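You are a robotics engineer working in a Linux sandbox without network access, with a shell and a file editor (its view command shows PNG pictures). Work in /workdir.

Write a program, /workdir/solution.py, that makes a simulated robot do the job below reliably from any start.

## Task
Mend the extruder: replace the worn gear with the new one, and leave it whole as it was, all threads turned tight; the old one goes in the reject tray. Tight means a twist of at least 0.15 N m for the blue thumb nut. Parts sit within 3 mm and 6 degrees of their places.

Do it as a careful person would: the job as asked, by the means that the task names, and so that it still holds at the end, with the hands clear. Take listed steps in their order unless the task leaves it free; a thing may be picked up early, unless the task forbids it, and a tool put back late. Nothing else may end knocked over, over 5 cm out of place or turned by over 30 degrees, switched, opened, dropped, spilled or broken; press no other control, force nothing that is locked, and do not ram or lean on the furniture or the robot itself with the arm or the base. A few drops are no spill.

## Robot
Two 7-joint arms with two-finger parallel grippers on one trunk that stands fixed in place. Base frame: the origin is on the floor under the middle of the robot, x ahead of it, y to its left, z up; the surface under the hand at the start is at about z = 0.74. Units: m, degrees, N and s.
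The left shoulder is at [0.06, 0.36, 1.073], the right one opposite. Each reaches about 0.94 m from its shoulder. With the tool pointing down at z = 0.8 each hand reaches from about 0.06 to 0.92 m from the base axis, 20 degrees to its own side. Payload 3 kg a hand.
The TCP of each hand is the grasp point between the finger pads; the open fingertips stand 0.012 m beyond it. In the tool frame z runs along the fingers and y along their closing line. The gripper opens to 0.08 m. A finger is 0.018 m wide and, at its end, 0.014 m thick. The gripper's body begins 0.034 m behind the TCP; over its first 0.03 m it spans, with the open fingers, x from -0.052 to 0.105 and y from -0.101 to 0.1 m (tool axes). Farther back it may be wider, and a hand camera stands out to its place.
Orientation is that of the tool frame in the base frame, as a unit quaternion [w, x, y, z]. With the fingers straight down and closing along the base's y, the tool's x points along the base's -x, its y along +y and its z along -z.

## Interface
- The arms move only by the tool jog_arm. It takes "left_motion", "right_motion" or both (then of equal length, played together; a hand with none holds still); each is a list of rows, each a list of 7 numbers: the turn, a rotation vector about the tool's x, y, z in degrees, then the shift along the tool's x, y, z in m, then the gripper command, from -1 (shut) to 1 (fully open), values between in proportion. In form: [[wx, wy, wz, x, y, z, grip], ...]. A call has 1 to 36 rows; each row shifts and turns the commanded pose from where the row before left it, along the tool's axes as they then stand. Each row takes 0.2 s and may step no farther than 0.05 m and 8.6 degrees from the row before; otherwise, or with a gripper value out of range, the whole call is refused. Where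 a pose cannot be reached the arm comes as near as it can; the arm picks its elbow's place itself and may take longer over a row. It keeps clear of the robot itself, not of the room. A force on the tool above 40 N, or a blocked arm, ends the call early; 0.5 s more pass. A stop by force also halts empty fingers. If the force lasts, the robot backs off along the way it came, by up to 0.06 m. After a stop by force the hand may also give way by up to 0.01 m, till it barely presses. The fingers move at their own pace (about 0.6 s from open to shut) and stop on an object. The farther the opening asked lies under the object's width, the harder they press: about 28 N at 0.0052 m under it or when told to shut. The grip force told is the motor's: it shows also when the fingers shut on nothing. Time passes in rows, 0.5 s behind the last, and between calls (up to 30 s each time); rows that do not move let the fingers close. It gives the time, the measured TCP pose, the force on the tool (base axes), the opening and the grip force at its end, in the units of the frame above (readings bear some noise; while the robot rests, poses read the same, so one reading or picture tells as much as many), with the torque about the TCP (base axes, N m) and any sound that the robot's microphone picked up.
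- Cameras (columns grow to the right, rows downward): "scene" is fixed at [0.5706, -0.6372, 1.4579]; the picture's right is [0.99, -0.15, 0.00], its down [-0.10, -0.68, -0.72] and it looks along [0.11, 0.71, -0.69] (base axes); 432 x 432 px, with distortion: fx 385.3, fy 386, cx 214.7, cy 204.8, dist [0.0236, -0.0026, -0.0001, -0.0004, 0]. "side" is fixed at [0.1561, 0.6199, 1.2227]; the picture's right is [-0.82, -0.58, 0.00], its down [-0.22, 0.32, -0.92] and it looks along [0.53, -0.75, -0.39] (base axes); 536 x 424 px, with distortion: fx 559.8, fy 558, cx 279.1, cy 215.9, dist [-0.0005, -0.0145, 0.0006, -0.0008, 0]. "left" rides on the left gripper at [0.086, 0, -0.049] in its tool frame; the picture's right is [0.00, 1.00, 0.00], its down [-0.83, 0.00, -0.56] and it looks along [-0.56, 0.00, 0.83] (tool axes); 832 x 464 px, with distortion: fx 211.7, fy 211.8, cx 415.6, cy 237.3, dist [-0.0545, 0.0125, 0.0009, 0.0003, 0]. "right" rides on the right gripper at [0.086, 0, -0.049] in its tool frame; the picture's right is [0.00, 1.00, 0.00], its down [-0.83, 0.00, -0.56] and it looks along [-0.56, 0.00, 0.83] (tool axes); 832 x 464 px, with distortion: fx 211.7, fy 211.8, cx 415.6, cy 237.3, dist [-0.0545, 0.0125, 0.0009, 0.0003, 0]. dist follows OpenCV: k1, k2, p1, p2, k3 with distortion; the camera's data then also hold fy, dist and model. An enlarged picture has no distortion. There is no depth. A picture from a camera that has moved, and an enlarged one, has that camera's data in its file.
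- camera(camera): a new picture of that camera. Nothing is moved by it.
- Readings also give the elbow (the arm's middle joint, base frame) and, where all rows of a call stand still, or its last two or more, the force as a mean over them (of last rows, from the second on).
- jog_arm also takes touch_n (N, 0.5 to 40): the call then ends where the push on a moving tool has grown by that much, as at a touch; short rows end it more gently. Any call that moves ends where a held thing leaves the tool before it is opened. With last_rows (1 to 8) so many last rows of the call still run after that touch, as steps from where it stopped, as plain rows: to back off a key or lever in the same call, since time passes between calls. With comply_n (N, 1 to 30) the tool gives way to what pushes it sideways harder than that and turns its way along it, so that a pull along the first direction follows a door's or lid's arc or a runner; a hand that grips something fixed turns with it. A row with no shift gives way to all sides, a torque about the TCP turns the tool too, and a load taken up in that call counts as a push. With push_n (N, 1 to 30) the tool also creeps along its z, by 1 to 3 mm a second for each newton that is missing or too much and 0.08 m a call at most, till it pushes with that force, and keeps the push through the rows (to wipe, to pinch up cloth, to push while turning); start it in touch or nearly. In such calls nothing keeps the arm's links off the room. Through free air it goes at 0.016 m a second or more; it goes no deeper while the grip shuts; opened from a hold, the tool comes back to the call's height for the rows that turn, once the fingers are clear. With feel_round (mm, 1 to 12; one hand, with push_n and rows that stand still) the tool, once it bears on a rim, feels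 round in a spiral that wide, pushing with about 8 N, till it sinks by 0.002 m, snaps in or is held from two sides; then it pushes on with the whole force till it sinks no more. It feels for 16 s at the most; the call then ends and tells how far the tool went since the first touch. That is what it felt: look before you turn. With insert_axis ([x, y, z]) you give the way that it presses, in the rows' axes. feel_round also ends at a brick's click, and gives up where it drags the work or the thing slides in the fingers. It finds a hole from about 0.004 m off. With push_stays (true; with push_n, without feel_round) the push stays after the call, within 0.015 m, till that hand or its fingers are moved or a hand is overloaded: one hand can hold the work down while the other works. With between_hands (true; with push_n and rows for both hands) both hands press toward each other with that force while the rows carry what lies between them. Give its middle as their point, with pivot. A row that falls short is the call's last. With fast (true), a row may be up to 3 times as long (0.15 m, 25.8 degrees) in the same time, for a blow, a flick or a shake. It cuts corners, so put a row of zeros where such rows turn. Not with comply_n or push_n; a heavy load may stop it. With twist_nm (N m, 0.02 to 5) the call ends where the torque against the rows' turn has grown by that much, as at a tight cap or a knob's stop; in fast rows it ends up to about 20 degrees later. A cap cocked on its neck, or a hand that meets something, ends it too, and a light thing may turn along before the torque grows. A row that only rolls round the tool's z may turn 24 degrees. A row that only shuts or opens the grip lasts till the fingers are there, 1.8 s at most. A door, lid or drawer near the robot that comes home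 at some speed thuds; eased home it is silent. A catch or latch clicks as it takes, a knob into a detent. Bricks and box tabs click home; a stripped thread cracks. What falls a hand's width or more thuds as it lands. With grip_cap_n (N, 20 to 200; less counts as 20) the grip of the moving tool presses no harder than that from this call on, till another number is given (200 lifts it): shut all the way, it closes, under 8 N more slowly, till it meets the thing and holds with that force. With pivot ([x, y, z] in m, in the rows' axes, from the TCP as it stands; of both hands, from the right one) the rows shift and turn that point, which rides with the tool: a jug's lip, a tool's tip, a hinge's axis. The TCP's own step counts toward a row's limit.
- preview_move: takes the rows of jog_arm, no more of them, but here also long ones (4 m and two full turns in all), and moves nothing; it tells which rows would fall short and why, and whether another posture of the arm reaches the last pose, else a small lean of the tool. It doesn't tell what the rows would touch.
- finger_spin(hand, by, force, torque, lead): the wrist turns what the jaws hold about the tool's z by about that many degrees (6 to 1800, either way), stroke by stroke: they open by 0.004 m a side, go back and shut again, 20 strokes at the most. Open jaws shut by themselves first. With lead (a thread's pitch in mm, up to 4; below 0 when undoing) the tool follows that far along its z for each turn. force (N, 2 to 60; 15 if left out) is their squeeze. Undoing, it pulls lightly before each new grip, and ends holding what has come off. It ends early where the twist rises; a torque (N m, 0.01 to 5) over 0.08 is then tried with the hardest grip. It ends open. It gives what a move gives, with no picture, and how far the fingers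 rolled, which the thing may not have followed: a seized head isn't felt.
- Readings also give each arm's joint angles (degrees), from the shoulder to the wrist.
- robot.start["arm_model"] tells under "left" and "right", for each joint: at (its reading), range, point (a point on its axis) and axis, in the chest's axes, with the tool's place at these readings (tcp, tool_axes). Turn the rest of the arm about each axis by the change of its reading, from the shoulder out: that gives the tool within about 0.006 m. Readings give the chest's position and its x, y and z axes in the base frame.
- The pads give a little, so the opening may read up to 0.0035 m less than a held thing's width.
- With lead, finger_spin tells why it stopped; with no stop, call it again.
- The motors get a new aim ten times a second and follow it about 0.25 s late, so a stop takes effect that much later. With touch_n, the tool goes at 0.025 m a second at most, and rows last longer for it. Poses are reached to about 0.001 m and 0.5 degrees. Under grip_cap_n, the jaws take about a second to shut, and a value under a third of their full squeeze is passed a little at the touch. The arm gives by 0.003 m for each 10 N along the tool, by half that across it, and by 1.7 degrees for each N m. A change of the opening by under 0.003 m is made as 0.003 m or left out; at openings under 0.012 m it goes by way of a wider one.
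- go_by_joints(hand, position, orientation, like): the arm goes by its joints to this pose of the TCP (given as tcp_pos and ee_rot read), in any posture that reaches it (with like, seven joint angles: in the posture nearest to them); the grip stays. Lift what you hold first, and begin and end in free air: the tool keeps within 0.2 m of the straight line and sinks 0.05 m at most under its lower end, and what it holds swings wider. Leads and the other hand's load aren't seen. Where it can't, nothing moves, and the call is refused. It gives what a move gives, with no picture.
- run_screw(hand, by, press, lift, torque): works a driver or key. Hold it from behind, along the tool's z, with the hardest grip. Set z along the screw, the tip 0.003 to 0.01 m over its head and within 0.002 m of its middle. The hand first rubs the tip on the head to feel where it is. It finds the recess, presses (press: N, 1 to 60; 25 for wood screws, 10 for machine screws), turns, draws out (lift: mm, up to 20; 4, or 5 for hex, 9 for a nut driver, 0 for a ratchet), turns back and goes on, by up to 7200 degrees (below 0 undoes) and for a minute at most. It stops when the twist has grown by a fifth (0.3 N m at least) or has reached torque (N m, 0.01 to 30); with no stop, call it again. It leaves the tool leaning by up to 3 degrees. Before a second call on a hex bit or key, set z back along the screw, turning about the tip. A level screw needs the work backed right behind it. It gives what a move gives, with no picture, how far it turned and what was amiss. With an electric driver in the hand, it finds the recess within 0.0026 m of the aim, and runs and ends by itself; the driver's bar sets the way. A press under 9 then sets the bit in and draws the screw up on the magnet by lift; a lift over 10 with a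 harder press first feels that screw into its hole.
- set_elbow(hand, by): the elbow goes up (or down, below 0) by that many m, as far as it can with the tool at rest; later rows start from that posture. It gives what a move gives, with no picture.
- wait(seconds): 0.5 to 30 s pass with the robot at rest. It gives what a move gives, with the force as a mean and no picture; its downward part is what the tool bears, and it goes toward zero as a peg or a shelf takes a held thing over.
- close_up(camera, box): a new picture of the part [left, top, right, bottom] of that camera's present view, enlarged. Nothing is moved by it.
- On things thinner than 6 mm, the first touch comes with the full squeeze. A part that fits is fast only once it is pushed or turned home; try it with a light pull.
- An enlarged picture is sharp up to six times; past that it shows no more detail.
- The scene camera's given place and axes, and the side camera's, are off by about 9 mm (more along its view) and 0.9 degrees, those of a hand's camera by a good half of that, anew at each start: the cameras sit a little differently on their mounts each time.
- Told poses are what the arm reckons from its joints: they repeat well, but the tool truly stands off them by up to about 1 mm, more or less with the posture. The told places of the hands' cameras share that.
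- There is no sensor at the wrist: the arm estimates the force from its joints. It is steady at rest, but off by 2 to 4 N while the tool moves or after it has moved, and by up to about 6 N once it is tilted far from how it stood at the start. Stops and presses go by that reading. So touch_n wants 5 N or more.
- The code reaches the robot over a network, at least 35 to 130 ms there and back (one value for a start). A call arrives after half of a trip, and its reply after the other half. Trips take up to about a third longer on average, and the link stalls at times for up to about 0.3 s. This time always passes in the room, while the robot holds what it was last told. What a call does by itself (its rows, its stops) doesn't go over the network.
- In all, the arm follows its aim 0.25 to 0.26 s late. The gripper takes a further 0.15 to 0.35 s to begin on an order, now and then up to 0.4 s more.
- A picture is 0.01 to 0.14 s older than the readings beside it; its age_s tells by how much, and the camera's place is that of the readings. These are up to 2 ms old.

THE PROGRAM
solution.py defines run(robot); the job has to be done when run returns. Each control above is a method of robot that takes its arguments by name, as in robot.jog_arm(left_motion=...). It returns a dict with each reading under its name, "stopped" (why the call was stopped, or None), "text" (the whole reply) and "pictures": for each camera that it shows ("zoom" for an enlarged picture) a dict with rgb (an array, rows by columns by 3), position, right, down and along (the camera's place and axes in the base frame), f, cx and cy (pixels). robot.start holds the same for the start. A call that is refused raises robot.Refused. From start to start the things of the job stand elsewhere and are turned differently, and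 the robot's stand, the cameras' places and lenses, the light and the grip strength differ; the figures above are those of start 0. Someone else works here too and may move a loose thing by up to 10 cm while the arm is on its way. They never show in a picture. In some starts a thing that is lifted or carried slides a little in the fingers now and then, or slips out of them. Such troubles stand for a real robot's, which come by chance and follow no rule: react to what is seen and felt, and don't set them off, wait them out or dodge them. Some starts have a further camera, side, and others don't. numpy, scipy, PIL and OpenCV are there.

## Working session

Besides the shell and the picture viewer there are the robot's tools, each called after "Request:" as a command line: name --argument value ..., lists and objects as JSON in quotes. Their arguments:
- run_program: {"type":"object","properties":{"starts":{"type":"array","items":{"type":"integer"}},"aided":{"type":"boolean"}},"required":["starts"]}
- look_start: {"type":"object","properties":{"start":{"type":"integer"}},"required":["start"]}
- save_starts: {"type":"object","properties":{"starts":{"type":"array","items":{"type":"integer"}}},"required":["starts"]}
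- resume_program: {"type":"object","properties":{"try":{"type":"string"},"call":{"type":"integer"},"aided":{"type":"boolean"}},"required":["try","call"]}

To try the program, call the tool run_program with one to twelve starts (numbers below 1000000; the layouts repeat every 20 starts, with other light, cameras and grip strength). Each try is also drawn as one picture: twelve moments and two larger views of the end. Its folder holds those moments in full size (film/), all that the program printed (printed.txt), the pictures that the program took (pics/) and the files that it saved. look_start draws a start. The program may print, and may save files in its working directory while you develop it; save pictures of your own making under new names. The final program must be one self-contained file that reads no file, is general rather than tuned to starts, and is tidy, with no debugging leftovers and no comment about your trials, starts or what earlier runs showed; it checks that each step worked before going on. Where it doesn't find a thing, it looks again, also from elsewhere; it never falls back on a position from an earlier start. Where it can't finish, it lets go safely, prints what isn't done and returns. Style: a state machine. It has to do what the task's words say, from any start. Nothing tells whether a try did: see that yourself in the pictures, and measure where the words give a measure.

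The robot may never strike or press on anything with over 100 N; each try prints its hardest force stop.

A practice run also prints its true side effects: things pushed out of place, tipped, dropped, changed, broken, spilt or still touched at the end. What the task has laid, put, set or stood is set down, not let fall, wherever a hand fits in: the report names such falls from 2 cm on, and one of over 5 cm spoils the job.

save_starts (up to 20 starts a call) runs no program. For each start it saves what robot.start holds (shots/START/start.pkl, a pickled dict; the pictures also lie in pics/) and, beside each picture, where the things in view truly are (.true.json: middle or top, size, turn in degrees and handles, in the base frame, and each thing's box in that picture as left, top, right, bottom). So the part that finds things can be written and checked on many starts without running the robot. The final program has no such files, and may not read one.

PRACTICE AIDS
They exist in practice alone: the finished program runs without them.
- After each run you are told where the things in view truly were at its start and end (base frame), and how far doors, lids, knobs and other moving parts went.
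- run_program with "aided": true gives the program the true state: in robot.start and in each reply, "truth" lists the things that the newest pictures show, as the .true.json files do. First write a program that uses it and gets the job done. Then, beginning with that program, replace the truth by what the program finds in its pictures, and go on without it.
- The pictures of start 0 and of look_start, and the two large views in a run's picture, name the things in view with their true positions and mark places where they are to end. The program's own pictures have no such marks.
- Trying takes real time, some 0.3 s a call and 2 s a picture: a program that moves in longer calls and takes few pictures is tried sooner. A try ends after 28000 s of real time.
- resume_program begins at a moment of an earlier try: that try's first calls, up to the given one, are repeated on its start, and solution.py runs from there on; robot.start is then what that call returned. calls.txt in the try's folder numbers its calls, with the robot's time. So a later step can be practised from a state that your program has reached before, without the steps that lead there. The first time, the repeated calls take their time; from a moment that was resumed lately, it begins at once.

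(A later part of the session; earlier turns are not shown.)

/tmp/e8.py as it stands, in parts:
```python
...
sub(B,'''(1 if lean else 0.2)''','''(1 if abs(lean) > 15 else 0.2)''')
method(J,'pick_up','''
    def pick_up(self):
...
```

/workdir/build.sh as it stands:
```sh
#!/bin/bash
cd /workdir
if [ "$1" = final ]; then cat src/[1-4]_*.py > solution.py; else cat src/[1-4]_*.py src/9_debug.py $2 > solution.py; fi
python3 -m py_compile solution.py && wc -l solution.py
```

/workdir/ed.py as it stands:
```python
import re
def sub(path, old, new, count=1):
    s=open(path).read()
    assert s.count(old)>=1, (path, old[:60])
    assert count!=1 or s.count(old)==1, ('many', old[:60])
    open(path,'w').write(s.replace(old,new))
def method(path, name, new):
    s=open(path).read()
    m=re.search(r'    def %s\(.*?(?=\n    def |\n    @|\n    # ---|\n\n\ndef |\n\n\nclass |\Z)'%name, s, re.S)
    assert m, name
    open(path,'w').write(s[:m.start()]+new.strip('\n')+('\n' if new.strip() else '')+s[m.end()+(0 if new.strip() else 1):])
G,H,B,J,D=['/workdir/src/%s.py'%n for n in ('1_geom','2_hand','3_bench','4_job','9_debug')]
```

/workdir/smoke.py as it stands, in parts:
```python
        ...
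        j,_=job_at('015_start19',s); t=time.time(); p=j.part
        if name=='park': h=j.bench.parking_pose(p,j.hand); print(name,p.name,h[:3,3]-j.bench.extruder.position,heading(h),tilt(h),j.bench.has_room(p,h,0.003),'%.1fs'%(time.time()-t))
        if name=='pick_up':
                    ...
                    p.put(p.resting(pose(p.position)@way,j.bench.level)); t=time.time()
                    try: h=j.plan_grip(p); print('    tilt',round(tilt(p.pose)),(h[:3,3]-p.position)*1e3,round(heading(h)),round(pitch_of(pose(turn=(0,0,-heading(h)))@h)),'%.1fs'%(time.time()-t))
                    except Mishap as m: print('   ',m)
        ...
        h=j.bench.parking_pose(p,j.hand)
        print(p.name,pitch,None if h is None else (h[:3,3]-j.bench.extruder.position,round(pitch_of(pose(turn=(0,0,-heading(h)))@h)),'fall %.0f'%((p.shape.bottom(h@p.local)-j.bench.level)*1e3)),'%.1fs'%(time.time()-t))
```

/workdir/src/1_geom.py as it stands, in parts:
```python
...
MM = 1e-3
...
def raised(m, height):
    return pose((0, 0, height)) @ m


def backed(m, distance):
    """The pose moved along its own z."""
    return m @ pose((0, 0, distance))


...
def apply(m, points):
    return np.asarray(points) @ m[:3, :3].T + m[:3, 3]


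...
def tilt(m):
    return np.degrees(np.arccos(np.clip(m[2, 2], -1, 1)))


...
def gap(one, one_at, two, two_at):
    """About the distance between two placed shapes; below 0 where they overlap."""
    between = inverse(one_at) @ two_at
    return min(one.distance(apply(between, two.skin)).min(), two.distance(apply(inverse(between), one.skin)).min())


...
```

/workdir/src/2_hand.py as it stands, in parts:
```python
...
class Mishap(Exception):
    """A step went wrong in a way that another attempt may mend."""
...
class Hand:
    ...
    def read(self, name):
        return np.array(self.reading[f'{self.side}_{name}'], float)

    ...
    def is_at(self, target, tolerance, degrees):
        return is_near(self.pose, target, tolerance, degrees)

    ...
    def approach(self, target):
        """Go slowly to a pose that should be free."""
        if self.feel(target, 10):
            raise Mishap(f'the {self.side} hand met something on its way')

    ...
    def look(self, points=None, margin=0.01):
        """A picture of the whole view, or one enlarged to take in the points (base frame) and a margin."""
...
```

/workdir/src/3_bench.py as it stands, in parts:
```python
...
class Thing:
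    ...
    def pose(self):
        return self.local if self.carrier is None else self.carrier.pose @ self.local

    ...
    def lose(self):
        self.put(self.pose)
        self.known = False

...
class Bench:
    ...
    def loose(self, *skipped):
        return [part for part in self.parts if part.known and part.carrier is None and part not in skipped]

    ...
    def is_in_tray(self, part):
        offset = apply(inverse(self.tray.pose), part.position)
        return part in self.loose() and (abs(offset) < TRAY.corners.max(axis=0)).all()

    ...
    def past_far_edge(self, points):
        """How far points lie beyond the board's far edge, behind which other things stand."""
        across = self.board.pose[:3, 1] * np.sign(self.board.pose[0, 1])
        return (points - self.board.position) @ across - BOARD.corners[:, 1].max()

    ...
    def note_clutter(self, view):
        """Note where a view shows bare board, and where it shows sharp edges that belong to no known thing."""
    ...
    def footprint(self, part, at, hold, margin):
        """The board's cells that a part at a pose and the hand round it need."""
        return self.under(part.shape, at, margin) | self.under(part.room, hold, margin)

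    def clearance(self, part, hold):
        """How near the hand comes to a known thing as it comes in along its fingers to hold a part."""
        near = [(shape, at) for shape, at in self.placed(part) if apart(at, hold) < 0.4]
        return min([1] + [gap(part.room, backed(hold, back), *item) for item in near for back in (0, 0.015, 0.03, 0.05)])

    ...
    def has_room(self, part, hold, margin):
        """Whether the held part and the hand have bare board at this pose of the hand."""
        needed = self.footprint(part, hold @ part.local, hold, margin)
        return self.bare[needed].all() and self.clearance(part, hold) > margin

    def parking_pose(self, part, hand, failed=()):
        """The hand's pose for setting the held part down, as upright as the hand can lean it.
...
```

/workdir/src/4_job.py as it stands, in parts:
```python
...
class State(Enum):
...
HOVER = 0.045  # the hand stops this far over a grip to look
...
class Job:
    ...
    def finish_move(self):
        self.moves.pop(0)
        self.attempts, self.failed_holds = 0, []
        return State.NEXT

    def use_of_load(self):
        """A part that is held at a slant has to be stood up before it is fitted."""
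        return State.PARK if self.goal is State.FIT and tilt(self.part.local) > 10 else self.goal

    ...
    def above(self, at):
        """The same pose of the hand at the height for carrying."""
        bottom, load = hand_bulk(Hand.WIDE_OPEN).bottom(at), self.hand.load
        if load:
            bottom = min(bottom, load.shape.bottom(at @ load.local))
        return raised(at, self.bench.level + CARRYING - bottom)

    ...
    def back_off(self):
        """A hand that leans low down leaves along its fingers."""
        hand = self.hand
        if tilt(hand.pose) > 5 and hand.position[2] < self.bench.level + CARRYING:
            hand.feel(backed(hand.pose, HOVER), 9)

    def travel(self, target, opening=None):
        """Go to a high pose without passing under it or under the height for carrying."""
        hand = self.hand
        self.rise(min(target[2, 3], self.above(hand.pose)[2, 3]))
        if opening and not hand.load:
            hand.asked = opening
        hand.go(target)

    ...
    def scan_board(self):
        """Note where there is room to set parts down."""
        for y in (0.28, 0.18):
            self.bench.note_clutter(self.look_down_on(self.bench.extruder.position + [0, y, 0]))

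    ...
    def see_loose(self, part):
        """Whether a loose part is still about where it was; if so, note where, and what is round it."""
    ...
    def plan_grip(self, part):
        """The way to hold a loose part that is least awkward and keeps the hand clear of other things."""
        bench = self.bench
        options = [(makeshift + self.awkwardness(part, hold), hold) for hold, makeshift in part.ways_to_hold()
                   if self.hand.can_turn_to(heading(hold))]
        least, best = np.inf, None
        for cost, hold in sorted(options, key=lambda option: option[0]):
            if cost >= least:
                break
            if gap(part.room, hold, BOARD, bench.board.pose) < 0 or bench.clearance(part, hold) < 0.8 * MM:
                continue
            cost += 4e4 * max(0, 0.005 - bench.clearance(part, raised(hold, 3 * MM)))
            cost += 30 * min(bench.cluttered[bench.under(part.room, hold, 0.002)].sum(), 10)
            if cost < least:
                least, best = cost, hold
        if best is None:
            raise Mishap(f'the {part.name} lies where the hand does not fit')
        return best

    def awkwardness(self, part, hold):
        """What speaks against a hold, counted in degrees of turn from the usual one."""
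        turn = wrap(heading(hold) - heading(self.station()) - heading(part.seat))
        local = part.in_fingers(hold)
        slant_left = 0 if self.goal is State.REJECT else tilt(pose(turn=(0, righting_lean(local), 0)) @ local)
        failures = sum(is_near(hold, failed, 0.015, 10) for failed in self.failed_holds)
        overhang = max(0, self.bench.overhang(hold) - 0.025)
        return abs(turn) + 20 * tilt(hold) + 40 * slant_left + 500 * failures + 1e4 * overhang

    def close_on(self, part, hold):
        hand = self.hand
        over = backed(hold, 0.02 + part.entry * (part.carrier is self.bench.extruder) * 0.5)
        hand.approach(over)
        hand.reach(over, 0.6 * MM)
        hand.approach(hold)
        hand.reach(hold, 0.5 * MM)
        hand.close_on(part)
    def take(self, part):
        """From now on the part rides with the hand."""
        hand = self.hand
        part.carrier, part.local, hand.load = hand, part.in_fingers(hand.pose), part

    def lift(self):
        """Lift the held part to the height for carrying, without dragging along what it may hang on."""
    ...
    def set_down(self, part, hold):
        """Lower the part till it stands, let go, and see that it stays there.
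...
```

```bash
cd /workdir; python3 - <<'EOF'
s=open('/tmp/e8.py').read()
s=s[:s.index("method(J,'pick_up'")]+r'''
method(J,'pick_up',"""
    def pick_up(self):
        part, hand = self.part, self.hand
        hold = self.plan_grip(part)
        if self.make_way(part, hold):
            return State.NEXT
        try:
            for looks in range(4):
                if hold is None:
                    raise Mishap(f'the {part.name} lies where the hand does not fit')
                hover = backed(hold, HOVER)
                if looks and hand.is_at(hover, 0.015, 10):
                    break
                self.travel(self.above(hover), part.clear_opening)
                hand.approach(hover)
                if not self.see_loose(part):
                    raise Mishap(f'the {part.name} is not where it was')
                hold = self.plan_grip(part)
            else:
                raise Mishap(f'the {part.name} does not stay put')
            self.close_on(part, hold)
        except Mishap:
            self.failed_holds += [] if hold is None else [hold]
            part.lose()
            raise
        self.take(part)
        self.back_off()
        self.lift()
        return self.use_of_load()
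""")
method(J,'park',"""
    def park(self):
        part, hand, bench = self.part, self.hand, self.bench
        self.check_grip(part)
        for _ in range(5):
            hold = bench.parking_pose(part, hand, self.failed_holds)
            if hold is None:
                self.scan_board()
                continue
            try:
                if self.has_room(part, hold):
                    self.set_down(part, hold)
                    break
            except Mishap:
                self.failed_holds += [hold] if hand.load else []
                raise
        else:
            raise Mishap(f'there is no bare place for the {part.name}')
        if tilt(part.pose) > 15:
            raise Mishap(f'the {part.name} does not stand upright yet')
        return self.finish_move() if self.goal is State.PARK else State.NEXT
""")
sub(J,"""    def check_grip(self, part):""",'''+"'''"+r'''    def has_room(self, part, hold):
        """Bring the held part over the place for setting it down, and tell whether that is still bare."""
        hand, bench = self.hand, self.bench
        corners = apply(hold @ part.local, part.shape.corners)
        if part.round:
            self.travel(self.above(hold))
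            hand.approach(raised(hold, HOVER))
            bench.note_clutter(hand.look(corners, 0.045))
        else:
            self.travel(pose((-0.085, 0, 0)) @ self.above(hold))  # from here the part does not hide its place
            bench.note_clutter(hand.look(corners, 0.045))
            self.travel(self.above(hold))
        needed = bench.footprint(part, hold @ part.local, hold, 3 * MM)
        return bench.bare[needed].all() and bench.clearance(part, hold) > 3 * MM

    def check_grip(self, part):'''+"'''"+r''')
method(B,'has_room','')
sub(J,"""        if best is None:
            raise Mishap(f'the {part.name} lies where the hand does not fit')
        return best
""",'''+"'''"+r'''        return best

    def make_way(self, part, hold):
        """Where a part is hard to take, plan first to move a loose one beside it. Tells whether it came to that."""
        bench = self.bench
        askew = not part.round and abs(part.pose[2, 1]) > 0.2  # the fingers would squeeze it onto its edge
        if hold is None or askew or len(self.failed_holds) > 1:
            gaps = {other: gap(part.shape, part.pose, other.shape, other.pose) for other in bench.loose(part)
                    if self.moved_aside.count(other) < 2 and not bench.is_in_tray(other)}
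            for other in sorted(gaps, key=gaps.get):
                if gaps[other] < 0.03 and self.plan_grip(other) is not None:
                    print(f'PICK_UP: the {other.name} is in the way and is moved first')
                    self.moves.insert(0, (other, State.PARK))
                    self.moved_aside.append(other)
                    self.attempts, self.failed_holds = 0, []
                    return True
        return False
'''+"'''"+r''')
sub(J,"The way to hold a loose part that is least awkward and keeps the hand clear of other things.","The least awkward way to hold a loose part that keeps the hand clear of other things, if there is one.")
sub(J,"""        self.failed_holds = []
        self.problem""","""        self.failed_holds, self.moved_aside = [], []
        self.problem""")
'''
open('/tmp/e8.py','w').write(s)
EOF
python3 /tmp/e8.py; ./build.sh; sed -i 's/,j.bench.has_room(p,h,0.003)//; s/^                    try: h=j.plan_grip(p); print/                    try: h=j.plan_grip(p); h is None or print/' smoke.py; sed -i "s/,round(pitch_of(pose(turn=(0,0,-heading(h)))@h)),'fall/,round(heading(h)),round(pitch_of(pose(turn=(0,0,-heading(h)))@h)),'fall/" smoke.py; python3 smoke.py | grep -v "^    tilt" | head -28; grep -n -B2 -A3 "def parking_pose" src/3_bench.py
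```

```text
1870 solution.py
diverged 12 jog_arm
[0.64 0.15 0.75] True False
park feed wheel [-0.01  0.13  0.01] -74.7224898761005 0.0 0.3s
park thumb nut [-0.1   0.13  0.02] -89.7224898761005 0.0 0.3s
park thumb nut [-0.1   0.12  0.01] -89.7224898761005 0.0 0.3s
park cover [0.05 0.21 0.01] -89.7224898761005 0.0 0.2s
park bearing [-0.03  0.26  0.01] -89.7224898761005 0.0 0.2s
pick_up new gear [ 0.   0.  12.5] -90.0 0.0 0.3s
pick_up bearing [0.  0.  9.5] -89.7224898761005 0.0 0.3s
pick_up cover [0. 0. 9.] -89.96440844470122 0.0 0.1s
pick_up thumb nut [0.  0.  7.5] -89.7224898761005 0.0 0.3s
pick_up thumb nut [0.  0.  7.5] -29.999999999999996 0.0 0.5s
pick_up thumb nut [0.  0.  7.5] -89.7224898761005 0.0 0.3s
pick_up feed wheel [0. 0. 6.] -74.7224898761005 0.0 0.5s
--- releases
feed wheel 136 (array([-0.05,  0.16,  0.02]), -90, -33, 'fall -0') 0.2s
feed wheel -156 (array([-0.07,  0.27,  0.02]), -120, 46, 'fall -0') 0.2s
feed wheel 46 (array([-0.  ,  0.24,  0.01]), -60, -33, 'fall 2') 0.3s
feed wheel -66 (array([-0.07,  0.28,  0.01]), -120, 46, 'fall 2') 0.2s
feed wheel 102 (array([-0.05,  0.16,  0.02]), -90, -33, 'fall -0') 0.2s
feed wheel 20 (array([0.07, 0.27, 0.01]), -60, -20, 'fall 3') 0.2s
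thumb nut 136 (array([-0.08,  0.16,  0.02]), -90, -33, 'fall -0') 0.2s
thumb nut -156 (array([-0.07,  0.28,  0.02]), -120, 46, 'fall -0') 0.2s
thumb nut 46 (array([-0.09,  0.16,  0.01]), -90, -33, 'fall 2') 0.3s
thumb nut -66 (array([-0.07,  0.28,  0.01]), -120, 46, 'fall 2') 0.2s
thumb nut 102 (array([-0.08,  0.16,  0.02]), -90, -33, 'fall -0') 0.3s
thumb nut 20 (array([0.07, 0.27, 0.01]), -60, -20, 'fall 3') 0.3s
thumb nut 136 (array([-0.08,  0.16,  0.02]), -90, -33, 'fall -0') 0.4s
267-        return max(0.0, (self.past_far_edge(corners) - 0.3 * np.maximum(0, corners[:, 2] - hand_pose[2, 3] - 0.04)).max())
268-
269:    def parking_pose(self, part, hand, failed=()):
270-        """The hand's pose for setting the held part down, as upright as the hand can lean it.
271-
272-        Where the board allows it, this leaves room to take up the other parts and to set the cover down. Parts go
```

```bash
cd /workdir; python3 - <<'EOF'
from ed import *
sub(B,'''        return max(0.0, (self.past_far_edge(corners) - 0.3 * np.maximum(0, corners[:, 2] - hand_pose[2, 3] - 0.04)).max())
''','''        room = 0.3 * np.maximum(0, corners[:, 2] - hand_pose[2, 3] - 0.04)
        return max(0.0, (self.past_far_edge(corners) - room).max())
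''')
EOF
./build.sh x src/x_drop3.py
```

```text
1907 solution.py
```

Request:
run_program --starts '[1,17,18,3,5,9,10,13]' --aided true

```text
start 1: the program ran to its end; ended at 1210 s after 729 calls; force stops 0; side effects: none; picture: runs/021_start1/film.png
truly, at the start (base frame, m): new gear middle [0.622, 0.253, 0.756], turned 105.0 degrees; extruder cover middle [0.585, 0.05, 0.83], turned -90.0 degrees; blue thumb nut middle [0.585, 0.096, 0.841], turned -90.0 degrees; blue thumb nut middle [0.585, 0.004, 0.841], turned -90.0 degrees; feed wheel middle [0.585, 0.05, 0.848], turned -90.0 degrees; worn gear middle [0.585, 0.05, 0.81], turned -90.0 degrees; scrap top [0.556, -0.089, 0.752], turned -175.0 degrees; reject tray middle [0.556, -0.089, 0.76], turned -175.0 degrees; extruder body middle [0.585, 0.05, 0.799], turned -90.0 degrees; extruder parts board middle [0.585, 0.05, 0.748], turned -90.0 degrees; extruder leaflet middle [0.896, 0.137, 0.873], turned -84.0 degrees
truly, at the end (base frame, m): new gear middle [0.584, 0.05, 0.81], turned 103.0 degrees; extruder cover middle [0.584, 0.05, 0.83], turned -92.0 degrees; blue thumb nut middle [0.585, 0.096, 0.841], turned 101.0 degrees; blue thumb nut middle [0.582, 0.004, 0.841], turned 171.0 degrees; feed wheel middle [0.584, 0.05, 0.848], turned -51.0 degrees; worn gear middle [0.55, -0.089, 0.761], turned 0.0 degrees; scrap top [0.556, -0.089, 0.752], turned -175.0 degrees
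drop feed whee #37 lean 82
PARK: .
PICK_UP: the feed wheel does not stay put
drop thumb nut #150 lean 85
PARK: .
PARK: the thumb nut does not stand upright yet
drop worn gear #334 lean 75
REJECT: .
PICK_UP: the thumb nut is not where it was
drop thumb nut #555 lean 83
FIT: .
drop feed whee #672 lean 0
FIT: .
Done: the new gear is in, the extruder is whole and the worn gear is in the reject tray.

start 17: the program ran to its end; ended at 1234 s after 731 calls; force stops 0; side effects: none; picture: runs/021_start17/film.png
truly, at the start (base frame, m): new gear middle [0.697, 0.157, 0.756], turned 5.0 degrees; extruder cover middle [0.635, 0.0, 0.83], turned -90.0 degrees; blue thumb nut middle [0.635, 0.046, 0.841], turned -90.0 degrees; blue thumb nut middle [0.635, -0.046, 0.841], turned -90.0 degrees; feed wheel middle [0.635, 0.0, 0.848], turned -90.0 degrees; worn gear middle [0.635, 0.0, 0.81], turned -90.0 degrees; scrap top [0.565, -0.24, 0.752], turned -90.0 degrees; reject tray middle [0.565, -0.24, 0.76], turned -90.0 degrees; extruder body middle [0.635, 0.0, 0.799], turned -90.0 degrees; extruder parts board middle [0.635, 0.0, 0.748], turned -90.0 degrees
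truly, at the end (base frame, m): new gear middle [0.635, 0.0, 0.81], turned 4.0 degrees; extruder cover middle [0.636, -0.001, 0.83], turned -92.0 degrees; blue thumb nut middle [0.636, 0.046, 0.841], turned 144.0 degrees; blue thumb nut middle [0.634, -0.046, 0.841], turned 54.0 degrees; feed wheel middle [0.635, 0.0, 0.848], turned 175.0 degrees; worn gear middle [0.566, -0.241, 0.76], turned -91.0 degrees; scrap top [0.566, -0.24, 0.752], turned -90.0 degrees; reject tray middle [0.566, -0.24, 0.76], turned -90.0 degrees
drop feed whee #38 lean 76
PARK: .
PARK: the feed wheel does not stand upright yet
drop thumb nut #152 lean 93
PARK: .
PARK: the thumb nut slipped from the fingers
drop feed whee #655 lean 71
FIT: .
Done: the new gear is in, the extruder is whole and the worn gear is in the reject tray.

start 18: the program ran to its end; ended at 1218 s after 734 calls; force stops 0; side effects: none; picture: runs/021_start18/film.png
truly, at the start (base frame, m): new gear middle [0.596, 0.37, 0.756], turned -152.0 degrees; extruder cover middle [0.635, 0.15, 0.83], turned -90.0 degrees; blue thumb nut middle [0.635, 0.196, 0.841], turned -90.0 degrees; blue thumb nut middle [0.635, 0.104, 0.841], turned -90.0 degrees; feed wheel middle [0.635, 0.15, 0.848], turned -90.0 degrees; worn gear middle [0.635, 0.15, 0.81], turned -90.0 degrees; scrap top [0.565, -0.09, 0.752], turned -90.0 degrees; reject tray middle [0.565, -0.09, 0.76], turned -90.0 degrees; extruder body middle [0.635, 0.15, 0.799], turned -90.0 degrees; extruder parts board middle [0.635, 0.15, 0.748], turned -90.0 degrees
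truly, at the end (base frame, m): new gear middle [0.636, 0.153, 0.81], turned -150.0 degrees; extruder cover middle [0.636, 0.153, 0.83], turned -91.0 degrees; blue thumb nut middle [0.636, 0.199, 0.841], turned 12.0 degrees; blue thumb nut middle [0.635, 0.107, 0.841], turned 104.0 degrees; feed wheel middle [0.635, 0.153, 0.848], turned -63.0 degrees; worn gear middle [0.566, -0.099, 0.76], turned -32.0 degrees; scrap top [0.566, -0.09, 0.752], turned -90.0 degrees
drop feed whee #39 lean 78
PARK: .
PARK: the feed wheel does not stand upright yet
drop worn gear #287 lean 97
REJECT: .
drop thumb nut #470 lean 0
FIT: .
Done: the new gear is in, the extruder is whole and the worn gear is in the reject tray.

start 3: the program ran to its end; ended at 1743 s after 1016 calls; force stops 0; side effects: none; picture: runs/021_start3/film.png
truly, at the start (base frame, m): new gear middle [0.567, 0.199, 0.756], turned -53.0 degrees; extruder cover middle [0.535, 0.0, 0.83], turned -90.0 degrees; blue thumb nut middle [0.535, 0.046, 0.841], turned -90.0 degrees; blue thumb nut middle [0.535, -0.046, 0.841], turned -90.0 degrees; feed wheel middle [0.535, 0.0, 0.848], turned -90.0 degrees; worn gear middle [0.535, 0.0, 0.81], turned -90.0 degrees; scrap top [0.529, -0.136, 0.752], turned -169.0 degrees; reject tray middle [0.529, -0.136, 0.76], turned -169.0 degrees; extruder body middle [0.535, 0.0, 0.799], turned -90.0 degrees; extruder parts board middle [0.535, 0.0, 0.748], turned -90.0 degrees; extruder leaflet middle [0.882, -0.065, 0.873], turned -102.0 degrees
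truly, at the end (base frame, m): new gear middle [0.535, 0.0, 0.81], turned -80.0 degrees; extruder cover middle [0.535, 0.001, 0.83], turned -91.0 degrees; blue thumb nut middle [0.535, 0.047, 0.841], turned 121.0 degrees; blue thumb nut middle [0.534, -0.045, 0.841], turned -49.0 degrees; feed wheel middle [0.535, 0.001, 0.848], turned -101.0 degrees; worn gear middle [0.533, -0.136, 0.761], turned 180.0 degrees; scrap top [0.535, -0.135, 0.752], turned -178.0 degrees; reject tray middle [0.535, -0.135, 0.76], turned -178.0 degrees
TAKE_OFF: the fingers did not close on the thumb nut
TAKE_OFF: the thumb nut is not on the extruder
drop bearing #242 lean 96
PARK: .
drop worn gear #297 lean 90
REJECT: .
PICK_UP: the fingers did not close on the worn gear
drop new gear #372 lean 92
FIT: .
PICK_UP: the bearing is not where it was
drop bearing #461 lean 91
FIT: .
PARK: the bearing does not stand upright yet
PICK_UP: the bearing does not stay put
PICK_UP: the feed wheel is in the way and is moved first
drop thumb nut #741 lean 86
FIT: .
FIT: the feed wheel slipped from the fingers
Done: the new gear is in, the extruder is whole and the worn gear is in the reject tray.

start 5: the program ran to its end; ended at 3022 s after 2129 calls; force stops 0; side effects: none; picture: runs/021_start5/film.png
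truly, at the start (base frame, m): new gear middle [0.59, 0.284, 0.756], turned 14.0 degrees; extruder cover middle [0.685, 0.1, 0.83], turned -90.0 degrees; blue thumb nut middle [0.685, 0.146, 0.841], turned -90.0 degrees; blue thumb nut middle [0.685, 0.054, 0.841], turned -90.0 degrees; feed wheel middle [0.685, 0.1, 0.848], turned -90.0 degrees; worn gear middle [0.685, 0.1, 0.81], turned -90.0 degrees; scrap top [0.615, -0.14, 0.752], turned -90.0 degrees; reject tray middle [0.615, -0.14, 0.76], turned -90.0 degrees; extruder body middle [0.685, 0.1, 0.799], turned -90.0 degrees; extruder parts board middle [0.685, 0.1, 0.748], turned -90.0 degrees
truly, at the end (base frame, m): new gear middle [0.59, 0.284, 0.756], turned 14.0 degrees; ball bearing middle [0.705, 0.273, 0.759], turned -47.0 degrees; extruder cover middle [0.686, 0.384, 0.752], turned -89.0 degrees; blue thumb nut middle [0.676, 0.263, 0.755], turned -107.0 degrees; blue thumb nut middle [0.699, 0.3, 0.755], turned -5.0 degrees; feed wheel middle [0.687, 0.228, 0.755], turned -90.0 degrees; worn gear middle [0.685, 0.099, 0.81], turned -91.0 degrees; scrap top [0.618, -0.143, 0.752], turned -96.0 degrees
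drop cover #170 lean 15
PARK: .
PICK_UP: the thumb nut is in the way and is moved first
drop bearing #232 lean 0
PARK: .
PICK_UP: the fingers did not close on the bearing
PICK_UP: the bearing does not stay put
PICK_UP: the bearing is not where it was
PICK_UP: the bearing is not where it was
PICK_UP: the bearing lies where the hand does not fit
PICK_UP: the bearing is not where it was
PICK_UP: the bearing is not where it was
Not done: the bearing was not found. Still to do: park the bearing, reject the worn gear, fit the new gear, fit the bearing, fit the cover, fit the thumb nut, fit the thumb nut, fit the feed wheel.

start 9: the program ran to its end; ended at 1641 s after 1016 calls; force stops 0; side effects: none; picture: runs/021_start9/film.png
truly, at the start (base frame, m): new gear middle [0.546, 0.339, 0.756], turned -22.0 degrees; extruder cover middle [0.535, 0.15, 0.83], turned -90.0 degrees; blue thumb nut middle [0.535, 0.196, 0.841], turned -90.0 degrees; blue thumb nut middle [0.535, 0.104, 0.841], turned -90.0 degrees; feed wheel middle [0.535, 0.15, 0.848], turned -90.0 degrees; worn gear middle [0.535, 0.15, 0.81], turned -90.0 degrees; scrap top [0.465, -0.09, 0.752], turned -90.0 degrees; reject tray middle [0.465, -0.09, 0.76], turned -90.0 degrees; extruder body middle [0.535, 0.15, 0.799], turned -90.0 degrees; extruder parts board middle [0.535, 0.15, 0.748], turned -90.0 degrees
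truly, at the end (base frame, m): new gear middle [0.534, 0.152, 0.81], turned -19.0 degrees; extruder cover middle [0.535, 0.151, 0.83], turned -91.0 degrees; blue thumb nut middle [0.534, 0.106, 0.841], turned 68.0 degrees; blue thumb nut middle [0.535, 0.198, 0.841], turned 108.0 degrees; feed wheel middle [0.535, 0.152, 0.848], turned -101.0 degrees; worn gear middle [0.466, -0.091, 0.761], turned 0.0 degrees; scrap top [0.465, -0.09, 0.752], turned -90.0 degrees; extruder body middle [0.535, 0.152, 0.799], turned -91.0 degrees; yellow cloth middle [0.709, -0.481, 0.761], its own corners [[0.652, -0.545, 0.741], [0.627, -0.478, 0.741], [0.782, -0.49, 0.741], [0.758, -0.595, 0.742]], 24% lying open; extruder parts board middle [0.535, 0.151, 0.748], turned -90.0 degrees
drop feed whee #36 lean 87
PARK: .
drop thumb nut #109 lean 82
PARK: .
drop thumb nut #184 lean 0
PARK: .
drop cover #228 lean 1
PARK: .
drop bearing #281 lean 67
PARK: .
PICK_UP: the left hand does not get to its aim
drop worn gear #515 lean 62
REJECT: .
drop thumb nut #648 lean 91
FIT: .
drop feed whee #890 lean 0
FIT: .
Done: the new gear is in, the extruder is whole and the worn gear is in the reject tray.

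start 10: the program ran to its end; ended at 1222 s after 741 calls; force stops 0; side effects: none; picture: runs/021_start10/film.png
truly, at the start (base frame, m): new gear middle [0.621, 0.334, 0.756], turned -155.0 degrees; extruder cover middle [0.585, 0.15, 0.83], turned -90.0 degrees; blue thumb nut middle [0.585, 0.196, 0.841], turned -90.0 degrees; blue thumb nut middle [0.585, 0.104, 0.841], turned -90.0 degrees; feed wheel middle [0.585, 0.15, 0.848], turned -90.0 degrees; worn gear middle [0.585, 0.15, 0.81], turned -90.0 degrees; scrap top [0.515, -0.09, 0.752], turned -90.0 degrees; reject tray middle [0.515, -0.09, 0.76], turned -90.0 degrees; extruder body middle [0.585, 0.15, 0.799], turned -90.0 degrees; extruder parts board middle [0.585, 0.15, 0.748], turned -90.0 degrees
truly, at the end (base frame, m): new gear middle [0.586, 0.151, 0.81], turned -156.0 degrees; extruder cover middle [0.586, 0.152, 0.83], turned -91.0 degrees; blue thumb nut middle [0.586, 0.197, 0.841], turned 18.0 degrees; blue thumb nut middle [0.585, 0.105, 0.841], turned 107.0 degrees; feed wheel middle [0.585, 0.151, 0.848], turned -91.0 degrees; worn gear middle [0.514, -0.09, 0.761], turned 0.0 degrees; scrap top [0.516, -0.09, 0.752], turned -90.0 degrees; extruder body middle [0.585, 0.151, 0.799], turned -91.0 degrees
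drop thumb nut #96 lean 92
PARK: .
drop thumb nut #190 lean 0
PARK: .
drop bearing #268 lean 94
PARK: .
drop worn gear #326 lean 92
REJECT: .
drop cover #428 lean 21
FIT: .
FIT: the cover sits badly in the fingers and is taken up anew
PICK_UP: the thumb nut does not stay put
Done: the new gear is in, the extruder is whole and the worn gear is in the reject tray.

start 13: the program ran to its end; ended at 774 s after 484 calls; force stops 0; side effects: none; picture: runs/021_start13/film.png
truly, at the start (base frame, m): new gear middle [0.664, 0.392, 0.756], turned 123.0 degrees; extruder cover middle [0.635, 0.15, 0.83], turned -90.0 degrees; blue thumb nut middle [0.635, 0.196, 0.841], turned -90.0 degrees; blue thumb nut middle [0.635, 0.104, 0.841], turned -90.0 degrees; feed wheel middle [0.635, 0.15, 0.848], turned -90.0 degrees; scrap top [0.565, -0.09, 0.752], turned -90.0 degrees; reject tray middle [0.565, -0.09, 0.76], turned -90.0 degrees; extruder body middle [0.635, 0.15, 0.799], turned -90.0 degrees; extruder parts board middle [0.635, 0.15, 0.748], turned -90.0 degrees; yellow cloth middle [0.809, -0.481, 0.761], its own corners [[0.752, -0.545, 0.741], [0.727, -0.478, 0.741], [0.882, -0.49, 0.741], [0.858, -0.595, 0.742]], 24% lying open; extruder leaflet middle [0.989, 0.095, 0.873], turned -73.0 degrees
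truly, at the end (base frame, m): new gear middle [0.664, 0.392, 0.756], turned 124.0 degrees; ball bearing middle [0.614, 0.195, 0.76], turned 113.0 degrees; extruder cover middle [0.6, 0.414, 0.752], turned -90.0 degrees; blue thumb nut middle [0.605, 0.312, 0.755], turned 119.0 degrees; blue thumb nut middle [0.54, 0.281, 0.755], turned -110.0 degrees; feed wheel middle [0.624, 0.275, 0.755], turned -90.0 degrees; worn gear middle [0.635, 0.149, 0.81], turned -90.0 degrees; scrap top [0.565, -0.09, 0.752], turned -90.0 degrees
drop bearing #188 lean 0
PARK: .
PICK_UP: the bearing is not where it was
PICK_UP: the bearing is not where it was
PICK_UP: the bearing is not where it was
PICK_UP: the bearing is not where it was
PICK_UP: the bearing is not where it was
PICK_UP: the bearing is not where it was
PICK_UP: the bearing is not where it was
PICK_UP: the bearing is not where it was
PICK_UP: the bearing is not where it was
Not done: the bearing is not where it was. Still to do: park the bearing, reject the worn gear, fit the new gear, fit the bearing, fit the cover, fit the thumb nut, fit the thumb nut, fit the feed wheel.
```

```bash
cd /workdir && ls && wc -l src/*.py && cat build.sh
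```

```text
__pycache__
build.sh
bundle.py
dev.py
ds.py
ed.py
ev.sh
ex1.py
ex2.py
ex3.py
geom_old.py
lg.sh
lib0.py
mont.py
my
pics
pmodel.py
rp.py
runs
s10.py
shots
sl.py
sm.py
smoke.py
solution.py
solution_019.py
src
src_015
src_018
start0
t1.py
t2.py
t3.py
t4.py
t5.py
tl.py
tr.py
u1.py
u2.py
u3.py
u4.py
v1.py
v10.py
v11.py
v12.py
v2.py
v3.py
v4.py
v5.py
v6.py
v7.py
v8.py
v9.py
   468 src/1_geom.py
   210 src/2_hand.py
   307 src/3_bench.py
   747 src/4_job.py
   139 src/9_debug.py
   265 src/geom.py
    31 src/x_drop.py
    48 src/x_drop2.py
    36 src/x_drop3.py
    30 src/x_probe.py
  2281 total
#!/bin/bash
cd /workdir
if [ "$1" = final ]; then cat src/[1-4]_*.py > solution.py; else cat src/[1-4]_*.py src/9_debug.py $2 > solution.py; fi
python3 -m py_compile solution.py && wc -l solution.py
```

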